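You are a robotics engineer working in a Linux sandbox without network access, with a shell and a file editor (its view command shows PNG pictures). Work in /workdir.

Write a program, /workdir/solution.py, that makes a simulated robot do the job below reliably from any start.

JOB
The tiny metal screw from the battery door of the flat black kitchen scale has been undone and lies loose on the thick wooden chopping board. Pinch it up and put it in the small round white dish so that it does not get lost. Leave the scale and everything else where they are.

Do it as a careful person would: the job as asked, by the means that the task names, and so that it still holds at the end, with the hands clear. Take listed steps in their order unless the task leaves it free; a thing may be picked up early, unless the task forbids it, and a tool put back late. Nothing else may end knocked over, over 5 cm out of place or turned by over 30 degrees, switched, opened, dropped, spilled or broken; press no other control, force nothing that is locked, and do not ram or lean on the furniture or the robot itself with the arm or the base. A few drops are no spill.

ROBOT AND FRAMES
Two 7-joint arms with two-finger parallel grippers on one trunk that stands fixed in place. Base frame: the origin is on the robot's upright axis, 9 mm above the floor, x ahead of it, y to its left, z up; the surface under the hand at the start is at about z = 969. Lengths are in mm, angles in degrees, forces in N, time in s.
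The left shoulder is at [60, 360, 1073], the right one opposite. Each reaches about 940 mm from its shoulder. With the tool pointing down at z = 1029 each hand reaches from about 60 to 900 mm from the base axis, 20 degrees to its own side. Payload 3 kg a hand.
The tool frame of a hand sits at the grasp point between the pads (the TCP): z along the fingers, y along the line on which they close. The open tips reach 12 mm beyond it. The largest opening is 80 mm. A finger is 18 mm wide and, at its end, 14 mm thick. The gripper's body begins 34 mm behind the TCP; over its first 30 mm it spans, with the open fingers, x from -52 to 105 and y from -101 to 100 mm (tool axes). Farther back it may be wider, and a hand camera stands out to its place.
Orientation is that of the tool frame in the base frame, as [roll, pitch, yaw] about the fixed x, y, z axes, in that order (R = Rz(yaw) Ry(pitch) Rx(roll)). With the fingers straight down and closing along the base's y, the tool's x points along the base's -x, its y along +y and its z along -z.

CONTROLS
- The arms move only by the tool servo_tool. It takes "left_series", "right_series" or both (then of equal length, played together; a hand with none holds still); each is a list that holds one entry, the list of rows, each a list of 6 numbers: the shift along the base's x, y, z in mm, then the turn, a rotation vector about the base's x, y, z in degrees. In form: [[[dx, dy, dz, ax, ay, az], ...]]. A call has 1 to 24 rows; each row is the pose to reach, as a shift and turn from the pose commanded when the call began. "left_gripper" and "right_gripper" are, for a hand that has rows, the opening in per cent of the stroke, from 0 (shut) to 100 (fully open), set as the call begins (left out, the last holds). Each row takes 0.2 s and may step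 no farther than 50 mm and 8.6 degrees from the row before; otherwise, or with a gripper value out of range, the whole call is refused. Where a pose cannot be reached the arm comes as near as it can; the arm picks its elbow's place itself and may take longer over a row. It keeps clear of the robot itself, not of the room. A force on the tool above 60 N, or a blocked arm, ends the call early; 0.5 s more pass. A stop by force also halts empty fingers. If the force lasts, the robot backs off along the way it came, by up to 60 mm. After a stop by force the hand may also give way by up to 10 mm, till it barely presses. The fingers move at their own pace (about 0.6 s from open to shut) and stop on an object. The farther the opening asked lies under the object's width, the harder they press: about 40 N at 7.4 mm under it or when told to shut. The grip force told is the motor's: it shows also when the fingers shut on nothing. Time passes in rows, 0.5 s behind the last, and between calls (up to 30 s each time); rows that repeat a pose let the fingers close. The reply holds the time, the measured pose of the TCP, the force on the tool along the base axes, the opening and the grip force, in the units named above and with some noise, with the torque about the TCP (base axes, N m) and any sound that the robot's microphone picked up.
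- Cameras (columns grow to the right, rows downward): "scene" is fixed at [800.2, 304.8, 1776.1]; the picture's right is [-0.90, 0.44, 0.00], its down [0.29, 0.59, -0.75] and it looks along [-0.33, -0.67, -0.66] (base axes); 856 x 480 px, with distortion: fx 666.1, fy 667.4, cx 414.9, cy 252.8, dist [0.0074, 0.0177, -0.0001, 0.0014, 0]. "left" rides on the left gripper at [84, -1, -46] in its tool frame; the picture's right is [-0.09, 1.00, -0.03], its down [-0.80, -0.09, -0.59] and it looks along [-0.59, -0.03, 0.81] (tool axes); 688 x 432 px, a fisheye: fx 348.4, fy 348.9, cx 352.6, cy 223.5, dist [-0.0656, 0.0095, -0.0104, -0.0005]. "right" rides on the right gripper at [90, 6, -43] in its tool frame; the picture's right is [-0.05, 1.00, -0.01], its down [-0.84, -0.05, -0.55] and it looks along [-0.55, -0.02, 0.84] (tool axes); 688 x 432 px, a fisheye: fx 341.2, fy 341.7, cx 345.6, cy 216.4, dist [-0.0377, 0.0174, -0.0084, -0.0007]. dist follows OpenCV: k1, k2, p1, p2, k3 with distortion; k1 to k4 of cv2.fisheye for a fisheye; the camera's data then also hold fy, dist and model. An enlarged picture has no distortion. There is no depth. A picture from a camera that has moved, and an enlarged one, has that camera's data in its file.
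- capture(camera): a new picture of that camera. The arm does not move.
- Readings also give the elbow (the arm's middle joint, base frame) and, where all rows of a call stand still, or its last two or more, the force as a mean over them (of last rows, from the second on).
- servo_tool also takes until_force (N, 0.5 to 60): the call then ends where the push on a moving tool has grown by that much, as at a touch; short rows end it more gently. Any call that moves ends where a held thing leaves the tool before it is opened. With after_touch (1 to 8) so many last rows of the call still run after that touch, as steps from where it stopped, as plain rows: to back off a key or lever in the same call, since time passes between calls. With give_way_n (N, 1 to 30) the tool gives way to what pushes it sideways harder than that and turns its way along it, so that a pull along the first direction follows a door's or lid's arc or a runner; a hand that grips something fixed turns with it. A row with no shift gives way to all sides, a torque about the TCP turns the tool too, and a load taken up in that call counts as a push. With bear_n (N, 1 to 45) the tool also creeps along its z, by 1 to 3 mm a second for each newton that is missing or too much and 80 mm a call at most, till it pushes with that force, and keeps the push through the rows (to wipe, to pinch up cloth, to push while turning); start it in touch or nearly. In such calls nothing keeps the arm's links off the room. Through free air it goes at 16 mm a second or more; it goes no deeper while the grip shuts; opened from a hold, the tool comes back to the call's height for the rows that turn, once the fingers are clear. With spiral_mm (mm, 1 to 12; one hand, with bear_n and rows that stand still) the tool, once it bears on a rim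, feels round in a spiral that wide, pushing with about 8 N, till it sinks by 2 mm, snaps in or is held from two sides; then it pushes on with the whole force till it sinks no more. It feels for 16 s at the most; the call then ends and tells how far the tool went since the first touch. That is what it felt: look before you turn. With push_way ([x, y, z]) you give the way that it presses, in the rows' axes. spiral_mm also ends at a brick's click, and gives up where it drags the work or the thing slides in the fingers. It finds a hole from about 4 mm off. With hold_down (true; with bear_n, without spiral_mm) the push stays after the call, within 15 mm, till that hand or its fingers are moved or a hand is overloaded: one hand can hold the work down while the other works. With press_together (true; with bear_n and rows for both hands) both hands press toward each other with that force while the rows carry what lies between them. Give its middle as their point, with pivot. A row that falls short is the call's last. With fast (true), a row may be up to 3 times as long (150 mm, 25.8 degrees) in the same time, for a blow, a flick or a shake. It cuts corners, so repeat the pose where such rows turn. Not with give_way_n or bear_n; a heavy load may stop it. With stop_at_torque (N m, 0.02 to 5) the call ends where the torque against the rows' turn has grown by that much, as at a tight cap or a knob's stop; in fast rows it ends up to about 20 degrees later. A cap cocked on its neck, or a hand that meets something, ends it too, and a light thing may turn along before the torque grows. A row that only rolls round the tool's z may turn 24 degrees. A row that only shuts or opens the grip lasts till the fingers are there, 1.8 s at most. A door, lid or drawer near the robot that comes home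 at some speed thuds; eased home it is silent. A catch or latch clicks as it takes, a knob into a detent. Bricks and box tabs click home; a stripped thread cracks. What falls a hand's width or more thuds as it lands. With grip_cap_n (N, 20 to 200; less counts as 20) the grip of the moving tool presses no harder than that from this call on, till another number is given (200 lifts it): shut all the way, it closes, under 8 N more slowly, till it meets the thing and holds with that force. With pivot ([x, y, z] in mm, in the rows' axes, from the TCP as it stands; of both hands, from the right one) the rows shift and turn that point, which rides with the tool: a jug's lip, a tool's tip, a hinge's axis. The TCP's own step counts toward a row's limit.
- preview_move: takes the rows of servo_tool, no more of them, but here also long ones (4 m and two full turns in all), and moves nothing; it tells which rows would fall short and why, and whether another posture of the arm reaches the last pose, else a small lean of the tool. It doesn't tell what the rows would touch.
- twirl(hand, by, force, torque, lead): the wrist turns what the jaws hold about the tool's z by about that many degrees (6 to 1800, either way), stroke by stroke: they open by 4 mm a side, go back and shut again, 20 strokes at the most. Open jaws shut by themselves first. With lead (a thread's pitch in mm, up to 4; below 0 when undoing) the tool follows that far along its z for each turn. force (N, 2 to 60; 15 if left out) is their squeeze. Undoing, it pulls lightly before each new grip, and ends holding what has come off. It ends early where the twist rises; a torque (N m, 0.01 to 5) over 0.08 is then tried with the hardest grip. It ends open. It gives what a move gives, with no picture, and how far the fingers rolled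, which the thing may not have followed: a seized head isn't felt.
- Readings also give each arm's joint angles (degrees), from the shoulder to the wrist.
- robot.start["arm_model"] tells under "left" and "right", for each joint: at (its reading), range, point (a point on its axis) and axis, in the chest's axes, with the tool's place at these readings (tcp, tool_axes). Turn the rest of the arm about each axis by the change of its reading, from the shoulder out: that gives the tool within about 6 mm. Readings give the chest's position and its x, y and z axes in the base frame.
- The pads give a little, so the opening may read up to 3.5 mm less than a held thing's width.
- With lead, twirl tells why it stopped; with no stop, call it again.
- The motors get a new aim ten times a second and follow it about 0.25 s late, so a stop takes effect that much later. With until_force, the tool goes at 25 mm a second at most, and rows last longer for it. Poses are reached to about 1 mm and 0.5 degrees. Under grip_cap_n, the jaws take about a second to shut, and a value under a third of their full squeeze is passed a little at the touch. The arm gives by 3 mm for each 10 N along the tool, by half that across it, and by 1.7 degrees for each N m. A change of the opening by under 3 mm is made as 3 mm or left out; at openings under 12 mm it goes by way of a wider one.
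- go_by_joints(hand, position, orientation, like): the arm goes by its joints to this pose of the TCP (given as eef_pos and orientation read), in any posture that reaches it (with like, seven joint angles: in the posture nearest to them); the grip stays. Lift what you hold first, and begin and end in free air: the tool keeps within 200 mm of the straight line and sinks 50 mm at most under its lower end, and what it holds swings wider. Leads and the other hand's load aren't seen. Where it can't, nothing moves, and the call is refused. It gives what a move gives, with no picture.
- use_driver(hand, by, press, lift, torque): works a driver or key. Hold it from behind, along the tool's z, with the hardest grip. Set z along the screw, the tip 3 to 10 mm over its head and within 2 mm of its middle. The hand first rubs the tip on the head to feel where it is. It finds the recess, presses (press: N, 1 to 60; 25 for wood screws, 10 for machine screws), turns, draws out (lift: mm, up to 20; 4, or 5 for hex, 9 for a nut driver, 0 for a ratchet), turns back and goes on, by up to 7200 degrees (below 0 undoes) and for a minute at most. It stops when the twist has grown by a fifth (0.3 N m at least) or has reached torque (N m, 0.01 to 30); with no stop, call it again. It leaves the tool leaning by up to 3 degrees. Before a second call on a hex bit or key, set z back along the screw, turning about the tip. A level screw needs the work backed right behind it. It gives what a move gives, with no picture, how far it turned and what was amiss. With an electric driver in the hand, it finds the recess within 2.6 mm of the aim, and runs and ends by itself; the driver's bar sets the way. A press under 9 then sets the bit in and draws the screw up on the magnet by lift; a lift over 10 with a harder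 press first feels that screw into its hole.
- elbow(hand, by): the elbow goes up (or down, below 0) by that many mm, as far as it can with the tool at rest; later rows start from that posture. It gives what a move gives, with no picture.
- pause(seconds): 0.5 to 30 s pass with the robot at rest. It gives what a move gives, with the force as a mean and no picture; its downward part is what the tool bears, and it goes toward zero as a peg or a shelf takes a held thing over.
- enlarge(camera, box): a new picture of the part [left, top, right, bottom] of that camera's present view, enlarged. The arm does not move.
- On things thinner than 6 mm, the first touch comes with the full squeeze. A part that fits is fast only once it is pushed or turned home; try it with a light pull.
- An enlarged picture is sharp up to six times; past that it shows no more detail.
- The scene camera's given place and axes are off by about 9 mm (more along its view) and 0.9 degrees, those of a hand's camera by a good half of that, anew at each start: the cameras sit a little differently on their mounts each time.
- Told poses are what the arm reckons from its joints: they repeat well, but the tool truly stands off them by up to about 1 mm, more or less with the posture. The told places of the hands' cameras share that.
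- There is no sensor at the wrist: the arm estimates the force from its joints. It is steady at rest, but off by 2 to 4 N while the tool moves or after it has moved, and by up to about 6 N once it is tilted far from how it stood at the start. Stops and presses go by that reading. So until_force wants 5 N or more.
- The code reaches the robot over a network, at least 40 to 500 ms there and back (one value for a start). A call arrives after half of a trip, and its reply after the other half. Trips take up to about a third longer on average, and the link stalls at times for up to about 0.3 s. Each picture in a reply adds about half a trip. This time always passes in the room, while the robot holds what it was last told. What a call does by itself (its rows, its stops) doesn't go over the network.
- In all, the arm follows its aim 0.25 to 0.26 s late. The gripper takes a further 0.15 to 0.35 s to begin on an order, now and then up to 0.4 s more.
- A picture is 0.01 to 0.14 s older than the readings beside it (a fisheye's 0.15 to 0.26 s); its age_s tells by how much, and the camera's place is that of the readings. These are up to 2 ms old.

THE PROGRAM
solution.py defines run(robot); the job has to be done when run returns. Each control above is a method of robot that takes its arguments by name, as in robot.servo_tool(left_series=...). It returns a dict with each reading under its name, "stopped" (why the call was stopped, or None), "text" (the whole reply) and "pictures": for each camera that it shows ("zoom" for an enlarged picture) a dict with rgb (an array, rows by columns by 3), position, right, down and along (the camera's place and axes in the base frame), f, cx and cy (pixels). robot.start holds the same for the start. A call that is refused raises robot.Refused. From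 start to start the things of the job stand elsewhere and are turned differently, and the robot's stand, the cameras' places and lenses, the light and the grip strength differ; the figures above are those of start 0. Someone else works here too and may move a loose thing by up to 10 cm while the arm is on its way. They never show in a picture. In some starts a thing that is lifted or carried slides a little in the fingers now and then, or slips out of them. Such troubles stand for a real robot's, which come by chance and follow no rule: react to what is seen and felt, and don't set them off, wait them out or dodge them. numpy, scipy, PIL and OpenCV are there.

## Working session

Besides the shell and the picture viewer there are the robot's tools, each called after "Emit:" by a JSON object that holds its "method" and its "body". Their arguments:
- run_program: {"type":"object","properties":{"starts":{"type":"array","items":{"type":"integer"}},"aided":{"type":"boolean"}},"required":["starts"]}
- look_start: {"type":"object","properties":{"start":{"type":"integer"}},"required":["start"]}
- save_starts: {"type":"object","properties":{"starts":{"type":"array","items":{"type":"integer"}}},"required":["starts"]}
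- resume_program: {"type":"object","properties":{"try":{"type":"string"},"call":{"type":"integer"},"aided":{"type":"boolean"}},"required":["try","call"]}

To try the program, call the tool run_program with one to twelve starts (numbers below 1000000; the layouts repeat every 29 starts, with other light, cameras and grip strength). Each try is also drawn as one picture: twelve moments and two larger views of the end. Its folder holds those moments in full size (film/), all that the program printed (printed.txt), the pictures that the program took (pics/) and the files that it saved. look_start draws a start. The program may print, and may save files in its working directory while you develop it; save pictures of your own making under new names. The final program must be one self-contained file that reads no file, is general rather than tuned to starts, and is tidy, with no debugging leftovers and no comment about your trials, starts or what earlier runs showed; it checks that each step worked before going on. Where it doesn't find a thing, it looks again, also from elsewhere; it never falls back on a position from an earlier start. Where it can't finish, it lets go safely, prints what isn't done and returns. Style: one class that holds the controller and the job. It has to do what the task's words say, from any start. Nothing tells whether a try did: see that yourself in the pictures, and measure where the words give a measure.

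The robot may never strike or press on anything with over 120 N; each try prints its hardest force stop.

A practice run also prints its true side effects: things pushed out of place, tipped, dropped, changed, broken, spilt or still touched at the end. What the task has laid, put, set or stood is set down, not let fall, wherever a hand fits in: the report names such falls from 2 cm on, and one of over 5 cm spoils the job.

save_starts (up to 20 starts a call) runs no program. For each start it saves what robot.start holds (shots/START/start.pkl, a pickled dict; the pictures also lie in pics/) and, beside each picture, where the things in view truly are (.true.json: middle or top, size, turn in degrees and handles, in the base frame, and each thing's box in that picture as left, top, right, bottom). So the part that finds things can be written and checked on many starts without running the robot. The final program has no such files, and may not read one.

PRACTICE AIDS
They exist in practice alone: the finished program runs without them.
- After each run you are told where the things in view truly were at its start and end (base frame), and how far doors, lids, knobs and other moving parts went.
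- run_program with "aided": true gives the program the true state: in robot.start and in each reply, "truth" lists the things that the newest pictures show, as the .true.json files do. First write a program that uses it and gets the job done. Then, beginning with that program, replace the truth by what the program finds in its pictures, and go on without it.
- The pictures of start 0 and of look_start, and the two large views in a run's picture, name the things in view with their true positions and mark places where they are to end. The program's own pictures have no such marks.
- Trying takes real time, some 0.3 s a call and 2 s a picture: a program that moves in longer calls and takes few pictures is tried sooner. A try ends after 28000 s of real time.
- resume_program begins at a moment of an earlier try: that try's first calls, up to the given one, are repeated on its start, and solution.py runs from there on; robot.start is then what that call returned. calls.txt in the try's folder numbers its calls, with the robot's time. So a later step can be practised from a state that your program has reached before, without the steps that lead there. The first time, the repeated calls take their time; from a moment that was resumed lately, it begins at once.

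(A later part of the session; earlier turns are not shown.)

```bash
cd /workdir && wc -l vis.py ctl.py dev.py ed.py build.sh && cat build.sh ed.py && cat vis.py
```

```text
  561 vis.py
  577 ctl.py
   47 dev.py
    9 ed.py
    4 build.sh
 1198 total
#!/bin/sh
cd /workdir; cat vis.py ctl.py > final.py
if [ "$1" = final ]; then cp final.py solution.py; else cat final.py dev.py $1 > solution.py; fi
python -c "import solution"
class F:
    def __init__(s,n): s.n=n; s.t=open(n).read()
    def rep(s,a,b):
        assert s.t.count(a)==1,(s.t.count(a),a); s.t=s.t.replace(a,b)
    def cut(s,a,b,new):
        i=s.t.index(a); j=s.t.index(b,i); s.t=s.t[:i]+new+s.t[j:]
    def save(s): open(s.n,'w').write(s.t)
v=F('/workdir/vis.py'); c=F('/workdir/ctl.py'); d=F('/workdir/dev.py')
def save(): v.save(); c.save(); d.save()
"""Pinch the loose screw up from the chopping board and set it down in the white dish.

Lengths are in mm and angles in degrees, in the robot's base frame unless said otherwise.
"""
import itertools
from types import SimpleNamespace as Record

import cv2
import numpy as np
from scipy.ndimage import distance_transform_edt
from scipy.spatial.transform import Rotation

UP = np.array([0.0, 0.0, 1.0])

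# Nominal sizes of the things. The rim is measured, and the rest is taken in proportion.
DISH_RADIUS, DISH_HEIGHT = 44.0, 45.0
RIM_RADIUS, MOUTH_RADIUS = 41.0, 39.2
FOOT_RADIUS, FOOT_HEIGHT = 41.9, 3.3
FLOOR_RADIUS, FLOOR_HEIGHT = 35.0, 4.0
SCALE_SIZE = np.array([199.0, 149.0])
SCALE_HEIGHT = 18.0
BOARD_SIZE = np.array([392.0, 269.0])
SCREW_LENGTH = 31.5
SCREW_AXIS = 2.5

# The height of the board as a combination of the rim's x, y, z and radius.
BOARD_FROM_RIM = np.array([0.0, 0.0, 1.0, -DISH_HEIGHT / RIM_RADIUS])

# The side of a finger pad that faces the camera: its tool x, thickness, and z at back and tip.
PAD_FACE = (8.7, 9.5, -6.3, 10.3)
FINGER_END = 14.0

SHOULDERS = {"left": np.array([60.0, 360.0, 1073.0]), "right": np.array([60.0, -360.0, 1073.0])}
WRIST_BACK, WRIST_ASIDE, WRIST_REACH = 207.0, 88.0, 704.0
TWIST_LIMIT = 145.0
TIP, TIP_HALF_WIDTH = 12.0, 9.0
CAMERA = np.array([87.0, 0.0, -45.0])
WIDE_OPEN, LET_GO = 80.0, 10.0

# Over the board the tool stays this low, which keeps the wrist under the wall cupboards.
LOOK_HEIGHT = 82.0
RIM_CLEARANCE = 4.0
TOUCH_FORCE = 6.0
WORST_COST = 200.0
ATTEMPTS, SEARCHES = 12, 3


# ---------------------------------------------------------------------------------------------
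# Geometry and cameras
# ---------------------------------------------------------------------------------------------

def unit(vector):
    return np.asarray(vector, float) / np.linalg.norm(vector)


def heading(angle):
    return np.array([np.cos(np.radians(angle)), np.sin(np.radians(angle))])


def bearing(vector):
    return np.degrees(np.arctan2(vector[1], vector[0]))


def wrapped(angle, period=360.0):
    return (angle + period / 2) % period - period / 2


def lattice(*ticks):
    """All combinations of the given values, one to a row."""
    return np.stack(np.meshgrid(*ticks, indexing="ij"), -1).reshape(-1, len(ticks)).astype(float)


def circle(centre, radius, level):
    return np.insert(centre + radius * heading(np.arange(0, 360, 15)).T, 2, level, axis=1)


def count_near(xy, places, distance):
    return sum(np.linalg.norm(xy - place) < distance for place in places)


def outside(rectangle, points):
    """Signed level distance of points from a rectangle, below zero inside it."""
    axes = np.array([heading(rectangle.yaw), heading(rectangle.yaw + 90)])
    gap = np.abs((np.asarray(points)[..., :2] - rectangle.centre) @ axes.T) - rectangle.size / 2
    return np.linalg.norm(np.maximum(gap, 0), axis=-1) + np.minimum(gap.max(axis=-1), 0)


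def as_view(picture, place_error, angle_error):
    """A picture with its camera's data and with how far that data may be off."""
    left, _, right = np.linalg.svd(np.array([picture[k] for k in ("right", "down", "along")]))
    row, column = np.indices(picture["rgb"].shape[:2])
    lens = 0.47 * row.shape[1] if picture.get("model") == "fisheye" else np.inf
    clear = np.hypot(column - picture["cx"], row - picture["cy"]) < lens
    return Record(rgb=picture["rgb"], clear=clear.astype(np.uint8),
                  place=np.array(picture["position"], float), axes=left @ right,
                  model=picture.get("model"), dist=picture.get("dist"),
                  focal=np.array([picture["f"], picture.get("fy", picture["f"])]),
                  middle=np.array([picture["cx"], picture["cy"]]),
                  place_error=place_error, angle_error=np.radians(angle_error))


def project(view, points):
    """Pixels of points; those that the lens cannot see land far outside the picture."""
    x, y, z = np.moveaxis((np.asarray(points, float) - view.place) @ view.axes.T, -1, 0)
    off_axis = np.hypot(x, y) + 1e-9
    angle = np.arctan2(off_axis, z)
    seen = angle < 1.15
    angle, k = np.minimum(angle, 1.15), view.dist
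    if view.model == "fisheye":
        radius = angle * np.polyval([k[3], k[2], k[1], k[0], 1.0], angle ** 2)
    else:
        radius = np.tan(angle)
    u, v, square = x * radius / off_axis, y * radius / off_axis, radius ** 2
    if view.model != "fisheye" and k is not None:
        gain = np.polyval([k[4], k[1], k[0], 1.0], square)
        u, v = (u * gain + 2 * k[2] * u * v + k[3] * (square + 2 * u * u),
                v * gain + 2 * k[3] * u * v + k[2] * (square + 2 * v * v))
    return np.where(seen[..., None], np.stack([u, v], -1) * view.focal + view.middle, -1e4)


def without(view, solids):
    """The view with the outlines of these solids, each a set of points, left out."""
    clear = view.clear.copy()
    for points in solids:
        pixels = project(view, points)
        pixels = pixels[pixels[:, 0] > -1e4].round().astype(np.int32)
        if len(pixels) > 2:
            cv2.fillConvexPoly(clear, cv2.convexHull(pixels), 0)
    return Record(**{**vars(view), "clear": clear})


def log_colour(view, pixels):
    colour = cv2.remap(view.rgb.astype(np.float32), pixels.astype(np.float32), None,
                       cv2.INTER_LINEAR, borderMode=cv2.BORDER_REPLICATE)
    return np.log(colour + 12)


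def is_clear(view, pixels):
    return cv2.remap(view.clear, pixels.astype(np.float32), None, cv2.INTER_NEAREST) > 0


def top_view(view, centre, half, level, cell):
    """The picture laid onto a level plane: log colour, which cells are seen, and their x, y."""
    ticks = (np.arange(int(2 * half / cell) // 4 * 4)) * cell - half
    xy = np.dstack(np.meshgrid(centre[0] + ticks, centre[1] + ticks))
    nodes = xy[::4, ::4] + 1.5 * cell
    pixels = project(view, np.dstack([nodes, np.full(nodes.shape[:2], level)]))
    pixels = cv2.resize(pixels.astype(np.float32), None, fx=4, fy=4)
    return log_colour(view, pixels), is_clear(view, pixels), xy


def disc(diameter):
    return cv2.getStructuringElement(cv2.MORPH_ELLIPSE, (int(diameter) | 1,) * 2)


# ---------------------------------------------------------------------------------------------
# Finding the dish, the scale and the board
#
# A sighting is a level shape seen in one view. Its slope and size are the shape's offset from
# the camera and its extent for each mm that it lies below the camera.
# ---------------------------------------------------------------------------------------------

def sighting(view, xy, level, size, score, **more):
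    drop = view.place[2] - level
    return Record(view=view, slope=(xy - view.place[:2]) / drop, size=size / drop, score=score,
                  **more)


def at_level(seen, level):
    """Place and size of a sighting if it lies at this height."""
    drop = seen.view.place[2] - level
    return seen.view.place[:2] + seen.slope * drop, seen.size * drop


def distinct(sightings):
    kept = []
    for one in sorted(sightings, key=lambda s: -s.score):
        if all(np.linalg.norm(one.slope - other.slope) > 0.7 * other.size for other in kept):
            kept.append(one)
    return kept


def bright_lines(grey, blur):
    """Strength of thin bright lines, as cosine and sine of twice their normal's angle."""
    grey = cv2.GaussianBlur(grey, (0, 0), blur)
    xx, yy, xy = (cv2.Sobel(grey, -1, i, j, scale=-blur ** 2 / 4)
                  for i, j in ((2, 0), (0, 2), (1, 1)))
    spread = np.hypot((xx - yy) / 2, xy) + 1e-9
    strength = np.maximum((xx + yy) / 2 + spread, 0)
    weight = strength / (strength + 0.015) / spread
    return (xx - yy) / 2 * weight, xy * weight


def find_rims(view, centre, half, low, high, cell=2.0):
    """Bright rings with a light inside that would have the rim's size between two heights."""
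    reach = int(RIM_RADIUS / cell) + 3
    y, x = np.mgrid[-reach:reach + 1, -reach:reach + 1]
    band = np.exp(-0.5 * ((np.hypot(x, y) - RIM_RADIUS / cell) / 0.6) ** 2)
    ring = band / band.sum() * np.exp(2j * np.arctan2(y, x))
    dark = np.log(np.median(view.rgb) + 12) - 0.85
    least, most = np.log(np.maximum(view.place[2] - np.array([high, low]), 25.0))
    found = []
    for level in view.place[2] - np.exp(np.arange(least, most, 0.04)):
        colour, seen, xy = top_view(view, centre, half, level, cell)
        grey = colour.mean(axis=2)
        cosine, sine = bright_lines(grey, 1.0)
        score = (cv2.filter2D(cosine * seen, -1, ring.real, borderType=cv2.BORDER_CONSTANT)
                 + cv2.filter2D(sine * seen, -1, ring.imag, borderType=cv2.BORDER_CONSTANT))
        for i, j in np.argwhere((score > 0.42) & (score == cv2.dilate(score, np.ones((15, 15))))):
            if np.median(grey[max(i - 14, 0):i + 15, max(j - 14, 0):j + 15]) > dark:
                found.append(sighting(view, xy[i, j], level, RIM_RADIUS, score[i, j]))
    return distinct(found)[:5]


def find_scales(view, centre, half, level, cell=3.0):
    """Dark filled rectangles with the proportions of the scale."""
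    colour, seen, xy = top_view(view, centre, half, level, cell)
    if not seen.any():
        return []
    grey = np.where(seen, cv2.medianBlur(colour.mean(axis=2), 5), np.float32(6))
    limits = np.median(grey[seen]) - np.arange(0.1, 1.5, 0.1)
    grey = cv2.morphologyEx(grey, cv2.MORPH_CLOSE, disc(45 / cell))
    found = []
    for limit in limits:
        dark = (grey < limit).astype(np.uint8)
        for outline in cv2.findContours(dark, cv2.RETR_EXTERNAL, cv2.CHAIN_APPROX_SIMPLE)[0]:
            middle, (a, b), angle = cv2.minAreaRect(outline)
            if min(a, b) * cell < 80 or not 1.1 < max(a, b) / min(a, b) < 1.6:
                continue
            fill = cv2.contourArea(cv2.convexHull(outline)) / (a * b)
            if fill > 0.9 and cv2.contourArea(outline) > 0.8 * a * b:
                found.append(sighting(view, xy[0, 0] + cell * np.array(middle), level,
                                      cell * np.sqrt(a * b), fill, yaw=angle + 90 * (b > a)))
    return distinct(found)


def unknown_rim():
    return Record(mean=np.array([0.0, 0.0, 0.0, RIM_RADIUS]),
                  spread=np.diag([1e9, 1e9, 1e9, (0.08 * RIM_RADIUS) ** 2]), misfit=0.0)


def corrected(rim, rows, values, errors):
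    """Kalman update of the rim's x, y, z and radius by measured combinations of them."""
    error = values - rows @ rim.mean
    weight = np.linalg.inv(rows @ rim.spread @ rows.T + np.diag(errors) ** 2)
    gain = rim.spread @ rows.T @ weight
    return Record(mean=rim.mean + gain @ error, spread=rim.spread - gain @ rows @ rim.spread,
                  misfit=error @ weight @ error)


def update_rim(rim, seen, drift=0.0):
    """The rim after one more sighting, which tells the ray it lies on and how large it looks.

    The drift is how far the dish may have been slid since it was last seen.
    """
    view = seen.view
    rim = Record(mean=rim.mean, spread=rim.spread + np.diag([drift, drift, 0, 0]) ** 2)
    ray = unit([*seen.slope, -1.0])
    rows = np.zeros((3, 4))
    rows[:2, :3] = np.linalg.svd(ray[None])[2][1:]
    rows[2, 2:] = seen.size, 1.0
    distance = RIM_RADIUS / seen.size / -ray[2]
    aside = np.hypot(view.place_error, view.angle_error * distance)
    in_size = np.hypot(0.012 * RIM_RADIUS, 1.5 * aside * seen.size)
    return corrected(rim, rows, rows @ [*view.place, 0.0], [aside, aside, in_size])


def scale_beside(rim, scales):
    """The scale as a rectangle, from those sightings that fit beside this rim; else None."""
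    size = SCALE_SIZE * rim.mean[3] / RIM_RADIUS
    fitting = []
    for seen in scales:
        centre, extent = at_level(seen, rim.mean[2] - DISH_HEIGHT + SCALE_HEIGHT / 2)
        wrong = abs(np.log(extent / np.sqrt(size.prod())))
        if wrong < 0.22 and 90 < np.linalg.norm(centre - rim.mean[:2]) < BOARD_SIZE[0]:
            fitting.append(Record(centre=centre, yaw=seen.yaw, size=size,
                                  score=seen.score - wrong / 2))
    return max(fitting, key=lambda scale: scale.score, default=None)


def match_rims(rims, scales):
    """The rim that several views agree on and that has the scale beside it, and its sightings."""
    best, best_score = (None, []), 0.4
    for count in (2, 3):
        for group in itertools.combinations(sorted(rims, key=lambda s: -s.score)[:20], count):
            if len({id(seen.view) for seen in group}) < count:
                continue
            rim, score = unknown_rim(), 0.0
            for seen in group:
                rim = update_rim(rim, seen)
                score += seen.score - 0.42 - 0.012 * rim.misfit
            if score > best_score and scale_beside(rim, scales):
                best, best_score = (rim, group), score
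    return best


def edge_field(colour, seen):
    """Strength of edges in brightness or hue, as cosine and sine of twice their normal's angle."""
    layers = np.dstack([colour.mean(axis=2), 2 * (colour[..., 0] - colour[..., 2])])
    layers = cv2.GaussianBlur(layers, (0, 0), 0.8)
    x, y = (cv2.Sobel(layers, -1, i, 1 - i, scale=1 / 8) for i in (1, 0))
    field = np.dstack([(x * x - y * y).sum(axis=2), (2 * x * y).sum(axis=2)])
    weight = cv2.erode(seen.astype(np.uint8), disc(5)) / ((x * x + y * y).sum(axis=2) + 0.03 ** 2)
    return field * weight[..., None]


def find_board(views, level, dish_xy, scale, proportion, cell=3.0):
    """The board-sized rectangle of edges that holds both the dish and the scale."""
    centre = (dish_xy + scale.centre) / 2
    planes = [top_view(view, centre, 420, level, cell) for view in views]
    field = cv2.GaussianBlur(sum(edge_field(*plane[:2]) for plane in planes), (0, 0), 1.2)
    offsets = planes[0][2] - centre
    best = Record(score=-np.inf)
    for yaw in np.arange(0.0, 180.0, 1.5):
        axes = np.array([heading(yaw), heading(yaw + 90)])
        cells = ((offsets @ axes - offsets[0, 0]) / cell).astype(np.float32)
        across = cv2.remap(field, cells, None, cv2.INTER_LINEAR) @ heading(2 * yaw)
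        for size in np.outer([0.96, 0.98, 1.0, 1.02], BOARD_SIZE * proportion):
            a, b = np.round(size / 2 / cell).astype(int)
            ends, sides = cv2.blur(across, (1, 2 * b + 1)), -cv2.blur(across, (2 * a + 1, 1))
            score = (np.roll(ends, a, 1) + np.roll(ends, -a, 1)
                     + np.roll(sides, b, 0) + np.roll(sides, -b, 0))
            for thing, margin in ((dish_xy, 20), (scale.centre, 60)):
                x, y = np.abs(offsets[0, :, :1] - axes @ (thing - centre)).T
                score[:, x > size[0] / 2 - margin] = score[y > size[1] / 2 - margin] = -np.inf
            i, j = np.unravel_index(score.argmax(), score.shape)
            if score[i, j] > best.score:
                best = Record(centre=centre + offsets[i, j] @ axes, yaw=yaw, size=size,
                              score=score[i, j])
    return best if np.isfinite(best.score) else None


def edge_score(view, points, ways, width, least):
    """For each row of edge points, how surely the picture gets lighter along their ways.

    A row of which fewer than `least` points are seen counts for less.
    """
    pixels = project(view, points)
    steps = project(view, points + width * ways) - pixels
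    steps /= np.minimum(np.linalg.norm(steps, axis=-1, keepdims=True) + 1e-6, 1)
    before, after = (np.exp(log_colour(view, pixels + side * steps).mean(axis=2))
                     for side in (-1, 1))
    rise = (after - before) / (np.abs(after - before) + 0.1 * np.median(view.rgb))
    seen = is_clear(view, pixels - steps) & is_clear(view, pixels + steps)
    return (rise * seen).sum(axis=1) / np.maximum(seen.sum(axis=1), least)


def dish_edges(camera, level, trials):
    """Points on the dish's mouth and on the near side of its foot, and the ways to the light side.

    Each trial is the x, y and proportion of a dish that has its rim at this level.
    """
    angles = np.r_[np.arange(0, 360, 10), np.arange(-60, 61, 12)]
    on_foot = (np.arange(len(angles)) >= 36)[:, None]
    angles = bearing((camera[:2] - trials[:, :2]).T)[:, None] + angles
    outward = np.dstack([*heading(angles), np.zeros(angles.shape)])
    offsets = np.where(on_foot, outward * FOOT_RADIUS - UP * (DISH_HEIGHT - FOOT_HEIGHT),
                       outward * MOUTH_RADIUS)
    points = np.insert(trials[:, :2], 2, level, axis=1)[:, None] + offsets * trials[:, 2:, None]
    hidden = on_foot & (((camera - points) * outward).sum(axis=2, keepdims=True) < 10)
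    return points, np.where(on_foot, -outward, outward) * ~hidden


def fit_dish(view, rim):
    """A close sighting of the dish, sought as far round its last place as it may have been moved."""
    best = np.r_[rim.mean[:2], rim.mean[3] / RIM_RADIUS]
    sizes = 1 + int(60 * np.sqrt(rim.spread[2, 2]) / (view.place[2] - rim.mean[2]))
    for pitch, count, growth, steps, width in ((3.0, 45, 0.05, min(sizes, 5), 2.0),
                                               (1.0, 5, 0.015, 4, 1.4), (0.3, 4, 0.004, 3, 0.9)):
        ticks = pitch * np.arange(-count, count + 1)
        trials = best + lattice(ticks, ticks, growth * np.arange(-steps, steps + 1))
        scores = np.hstack([edge_score(view, *dish_edges(view.place, rim.mean[2], part), width, 30)
                            for part in np.array_split(trials, len(trials) // 9000 + 1)])
        best = trials[scores.argmax()]
    return sighting(view, best[:2], rim.mean[2], best[2] * RIM_RADIUS, scores.max())


def fit_scale(views, scale, level):
    """The scale's rectangle shifted to where the views show its dark top end."""
    axes = np.array([[*heading(scale.yaw), 0.0], [*heading(scale.yaw + 90), 0.0]])
    ends = lattice((-1, 1), np.linspace(-0.8, 0.8, 9))
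    border = np.vstack([ends, ends[:, ::-1]])
    ticks = np.arange(-40.0, 41.0, 2.0)
    centres = lattice(scale.centre[0] + ticks, scale.centre[1] + ticks, [level])
    points = centres[:, None] + (border * scale.size / 2) @ axes
    scores = sum(edge_score(view, points, np.trunc(border) @ axes, width, len(border))
                 for view in views for width in (3.0, 8.0))
    return Record(centre=centres[scores.argmax(), :2], yaw=scale.yaw, size=scale.size)


# ---------------------------------------------------------------------------------------------
# Finding the screw
# ---------------------------------------------------------------------------------------------

def box_mean(layer, along, across, length, width):
    """The mean of a layer over a box that lies at this offset from each cell."""
    means = cv2.blur(layer, (int(length) | 1, int(width) | 1))
    return np.roll(means, (-round(across), -round(along)), (0, 1))


def find_bars(layer, xy, rate, least, step=7.5):
    """The places and yaws at which the rating of a bar peaks above a limit, the best first."""
    size = layer.shape[1::-1]
    yaws, scores = np.arange(0.0, 180.0, step), []
    for yaw in yaws:
        turn = cv2.getRotationMatrix2D((size[0] / 2, size[1] / 2), yaw, 1.0)
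        rating = rate(cv2.warpAffine(layer, turn, size, borderMode=cv2.BORDER_REFLECT))
        scores.append(cv2.warpAffine(rating, cv2.invertAffineTransform(turn), size))
    score, yaw = np.max(scores, axis=0), yaws[np.argmax(scores, axis=0)]
    peaks = np.argwhere((score > least) & (score == cv2.dilate(score, disc(20))))
    return sorted((Record(xy=xy[i, j], yaw=yaw[i, j], score=score[i, j]) for i, j in peaks),
                  key=lambda bar: -bar.score)


def oddness(colour, seen):
    """How much each cell stands out from the surface round it, from 0 to 1."""
    levels = (cv2.GaussianBlur(colour, (0, 0), 0.7) - 2.45) * 80
    odd = (levels - cv2.medianBlur(levels.round().astype(np.uint8), 17)) / 80
    odd = np.hypot(odd.mean(axis=2), 1.5 * (odd[..., 0] - odd[..., 2]))
    grain = np.clip(5 * np.percentile(odd[seen], 30), 0.04, 0.12)
    return odd ** 2 / (odd ** 2 + grain ** 2)


def find_screws(view, centre, radius, level, length):
    """Bars of the screw's length that stand out from a plain surface, the best first."""
    def rate(layers):
        odd, own, grey = cv2.split(layers)
        thirds = [box_mean(own, k * length / 3, 0, length / 3, 3) for k in (-1, 0, 1)]
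        around = [box_mean(odd + own, side * (length / 2 + 10), 0, 10, 5) / 2 for side in (-1, 1)]
        around += [box_mean(own, 0, side * 11, length + 8, 7) for side in (-1, 1)]
        step = np.abs(box_mean(grey, 0, 7, length, 3) - box_mean(grey, 0, -7, length, 3))
        return (0.5 * (box_mean(own, 0, 0, length, 5) + np.min(thirds, axis=0))
                - 0.6 * (np.max(around, axis=0) + np.mean(around, axis=0))
                - 0.6 * np.maximum(step - 0.15, 0))

    colour, seen, xy = top_view(view, centre, radius + length, level, 1.0)
    if not seen.any():
        return []
    filled = colour[tuple(distance_transform_edt(~seen, return_indices=True)[1])]
    layers = np.dstack([oddness(colour, seen), np.where(seen, oddness(filled, seen), 0.2),
                        filled.mean(axis=2)]).astype(np.float32)
    return [bar for bar in find_bars(layers, xy, rate, 0.2)
            if np.linalg.norm(bar.xy - centre) < radius]


def find_screws_at_foot(view, rim):
    """Pairs of straight edges that lie against the near side of the dish's round foot."""
    def rate(layers):
        grey, board, zone = cv2.split(layers)
        rise = box_mean(grey, 0, 1, 11, 1) - box_mean(grey, 0, -1, 11, 1)
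        rise *= box_mean(board, 0, 0, 11, 5) > 0.98
        rise /= cv2.dilate(np.abs(rise), np.ones((5, 1))) + 0.06
        rise -= box_mean(rise, 0, 0, 1, 9)
        parts = np.array([np.roll(rise, along, 1) for along in range(-20, 21, 10)])
        up, down = (cv2.dilate(edge.min(axis=0), np.ones((9, 1))) for edge in (parts, -parts))
        return box_mean(np.minimum(up, down), 0, 0, 5, 3) * (zone > 0.5)

    centre, proportion = rim.mean[:2], rim.mean[3] / RIM_RADIUS
    colour, seen, xy = top_view(view, centre, 80, BOARD_FROM_RIM @ rim.mean + SCREW_AXIS, 0.5)
    off_foot = np.linalg.norm(xy - centre, axis=2) - FOOT_RADIUS * proportion
    aspect = wrapped(bearing((xy - centre).T) - bearing((view.place[:2] - xy).T)).T
    zone = (np.abs(off_foot - 8) < 8) & (np.abs(aspect) < 65)
    layers = np.dstack([colour.mean(axis=2), seen & (off_foot > -2), zone]).astype(np.float32)
    return find_bars(layers, xy, rate, 0.2, step=3.0)


def straightened(view, screw, level, length):
    """The screw with its middle line and yaw taken from the sharp edges of its shank."""
    colour, seen, xy = top_view(view, screw.xy, length / 2 + 4, level, 0.5)
    colour = cv2.GaussianBlur(colour, (0, 0), 1.2)
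    slope = cv2.Scharr(colour, -1, 1, 0) + 1j * cv2.Scharr(colour, -1, 0, 1)
    edges = -(slope ** 2).sum(axis=2) * np.exp(-2j * np.radians(screw.yaw))
    along, across = ((xy - screw.xy) @ heading(screw.yaw + turn) for turn in (0, 90))
    edges *= seen & (np.abs(along) < length / 2 - 6) & (np.abs(across) < 5.5)
    weight = np.maximum(edges.real, 1e-12)
    return Record(xy=screw.xy + heading(screw.yaw + 90) * np.average(across, weights=weight),
                  yaw=screw.yaw + np.clip(np.angle(edges.sum(), deg=True) / 2, -15, 15),
                  score=screw.score)


def shows_screw_inside(view, rim):
    """Whether the floor of the dish, as far as its mouth shows it, has a thin bar on it."""
    def rate(layers):
        grey, floor = cv2.split(layers)
        rises = [box_mean(grey, along, 0, 7, 1) - box_mean(grey, along, side * 3, 7, 1)
                 for along in (-7, 0, 7) for side in (-1, 1)]
        lighter, darker = np.min(rises, axis=0), -np.max(rises, axis=0)
        return np.maximum(lighter, darker) * (box_mean(floor, 0, 0, 21, 7) > 0.98)

    centre, top, proportion = rim.mean[:2], rim.mean[2], rim.mean[3] / RIM_RADIUS
    level = top - (DISH_HEIGHT - FLOOR_HEIGHT) * proportion + SCREW_AXIS
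    mouth = circle(centre, MOUTH_RADIUS * proportion - 2, top)
    colour, seen, xy = top_view(view, centre, DISH_RADIUS, level, 1.0)
    seen &= ~top_view(without(view, [mouth]), centre, DISH_RADIUS, level, 1.0)[1]
    seen &= np.linalg.norm(xy - centre, axis=2) < FLOOR_RADIUS * proportion
    layers = np.dstack([colour.mean(axis=2), seen]).astype(np.float32)
    return bool(find_bars(layers, xy, rate, 0.08))


# ---------------------------------------------------------------------------------------------
# Setting a hand camera right by its own finger pads
# ---------------------------------------------------------------------------------------------

def remounted(view, axes, mount):
    """The view with its camera shifted (mm) and turned (degrees) along the tool's axes."""
    turn = Rotation.from_rotvec(axes @ mount[3:], degrees=True).as_matrix()
    return Record(**{**vars(view), "place": view.place + axes @ mount[:3],
                     "axes": view.axes @ turn.T})


def finger_outline(opening):
    """Tool-frame points on the edges that the camera sees of the finger ends.

    With each point come the way across its edge and whether that way surely leads from dark to
    light, as it does from the pad to the white finger.
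    """
    x, pad, back, tip = PAD_FACE
    edges = []
    for side, share in itertools.product((-1, 1), np.linspace(0.1, 0.9, 5)):
        z = back + share * (tip - back)
        for y, height, way, lighter in (
                (pad, z, [0, side, 0], True), (pad, z + 1.5, [0, side, 0], True),
                (FINGER_END, z, [0, side, 0], False),
                (pad * (0.3 + 0.7 * share), tip, UP, False),
                (pad + share * (FINGER_END - pad), tip, UP, False)):
            edges.append(([x, side * (opening / 2 + y), height], way, lighter))
    return map(np.array, zip(*edges))


def fit_mount(shots):
    """The correction of a camera's mount that puts the fingers where its pictures show them.

    Each shot is a view, the tool's position and axes, and the opening.
    """
    camera = (shots[0][0].place - shots[0][1]) @ shots[0][2]
    hub = np.array([PAD_FACE[0], 0.0, PAD_FACE[3]])
    sight = unit(hub - camera)
    basis = np.array([2 * sight, [0, 1, 0], np.cross(sight, [0, 1, 0])])

    def rolled(points, angle):
        return Rotation.from_rotvec(angle * sight, degrees=True).apply(points - hub) + hub

    def contrast(shot, shifts, roll, width):
        view, position, axes, opening = shot
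        points, ways, lighter = finger_outline(opening)
        points = position + (rolled(points, roll) + shifts[:, None]) @ axes.T
        before, after = (log_colour(view, project(view, points + step * ways @ axes.T))
                         for step in (-width, width))
        rise = np.tanh((after - before).mean(axis=2) / 0.6)
        return np.where(lighter, rise, np.abs(rise)).mean(axis=1)

    shift, roll = np.zeros(3), 0.0
    for pitch, count, roll_step in ((1.3, 16, 0.0), (0.4, 4, 0.3), (0.12, 3, 0.1)):
        ticks = pitch * np.arange(-count, count + 1)
        grid = lattice(ticks[np.abs(ticks) < 10], ticks, ticks)
        shifts, rolls = shift + grid @ basis, np.unique(roll + roll_step * np.arange(-2, 3))
        scores = np.mean([[contrast(shot, shifts, angle, max(pitch, 0.4)) for angle in rolls]
                          for shot in shots], axis=0)
        i, j = np.unravel_index(scores.argmax(), scores.shape)
        roll, shift = rolls[i], shifts[j]
    return np.r_[rolled(camera - shift, -roll) - camera, -roll * sight]
```

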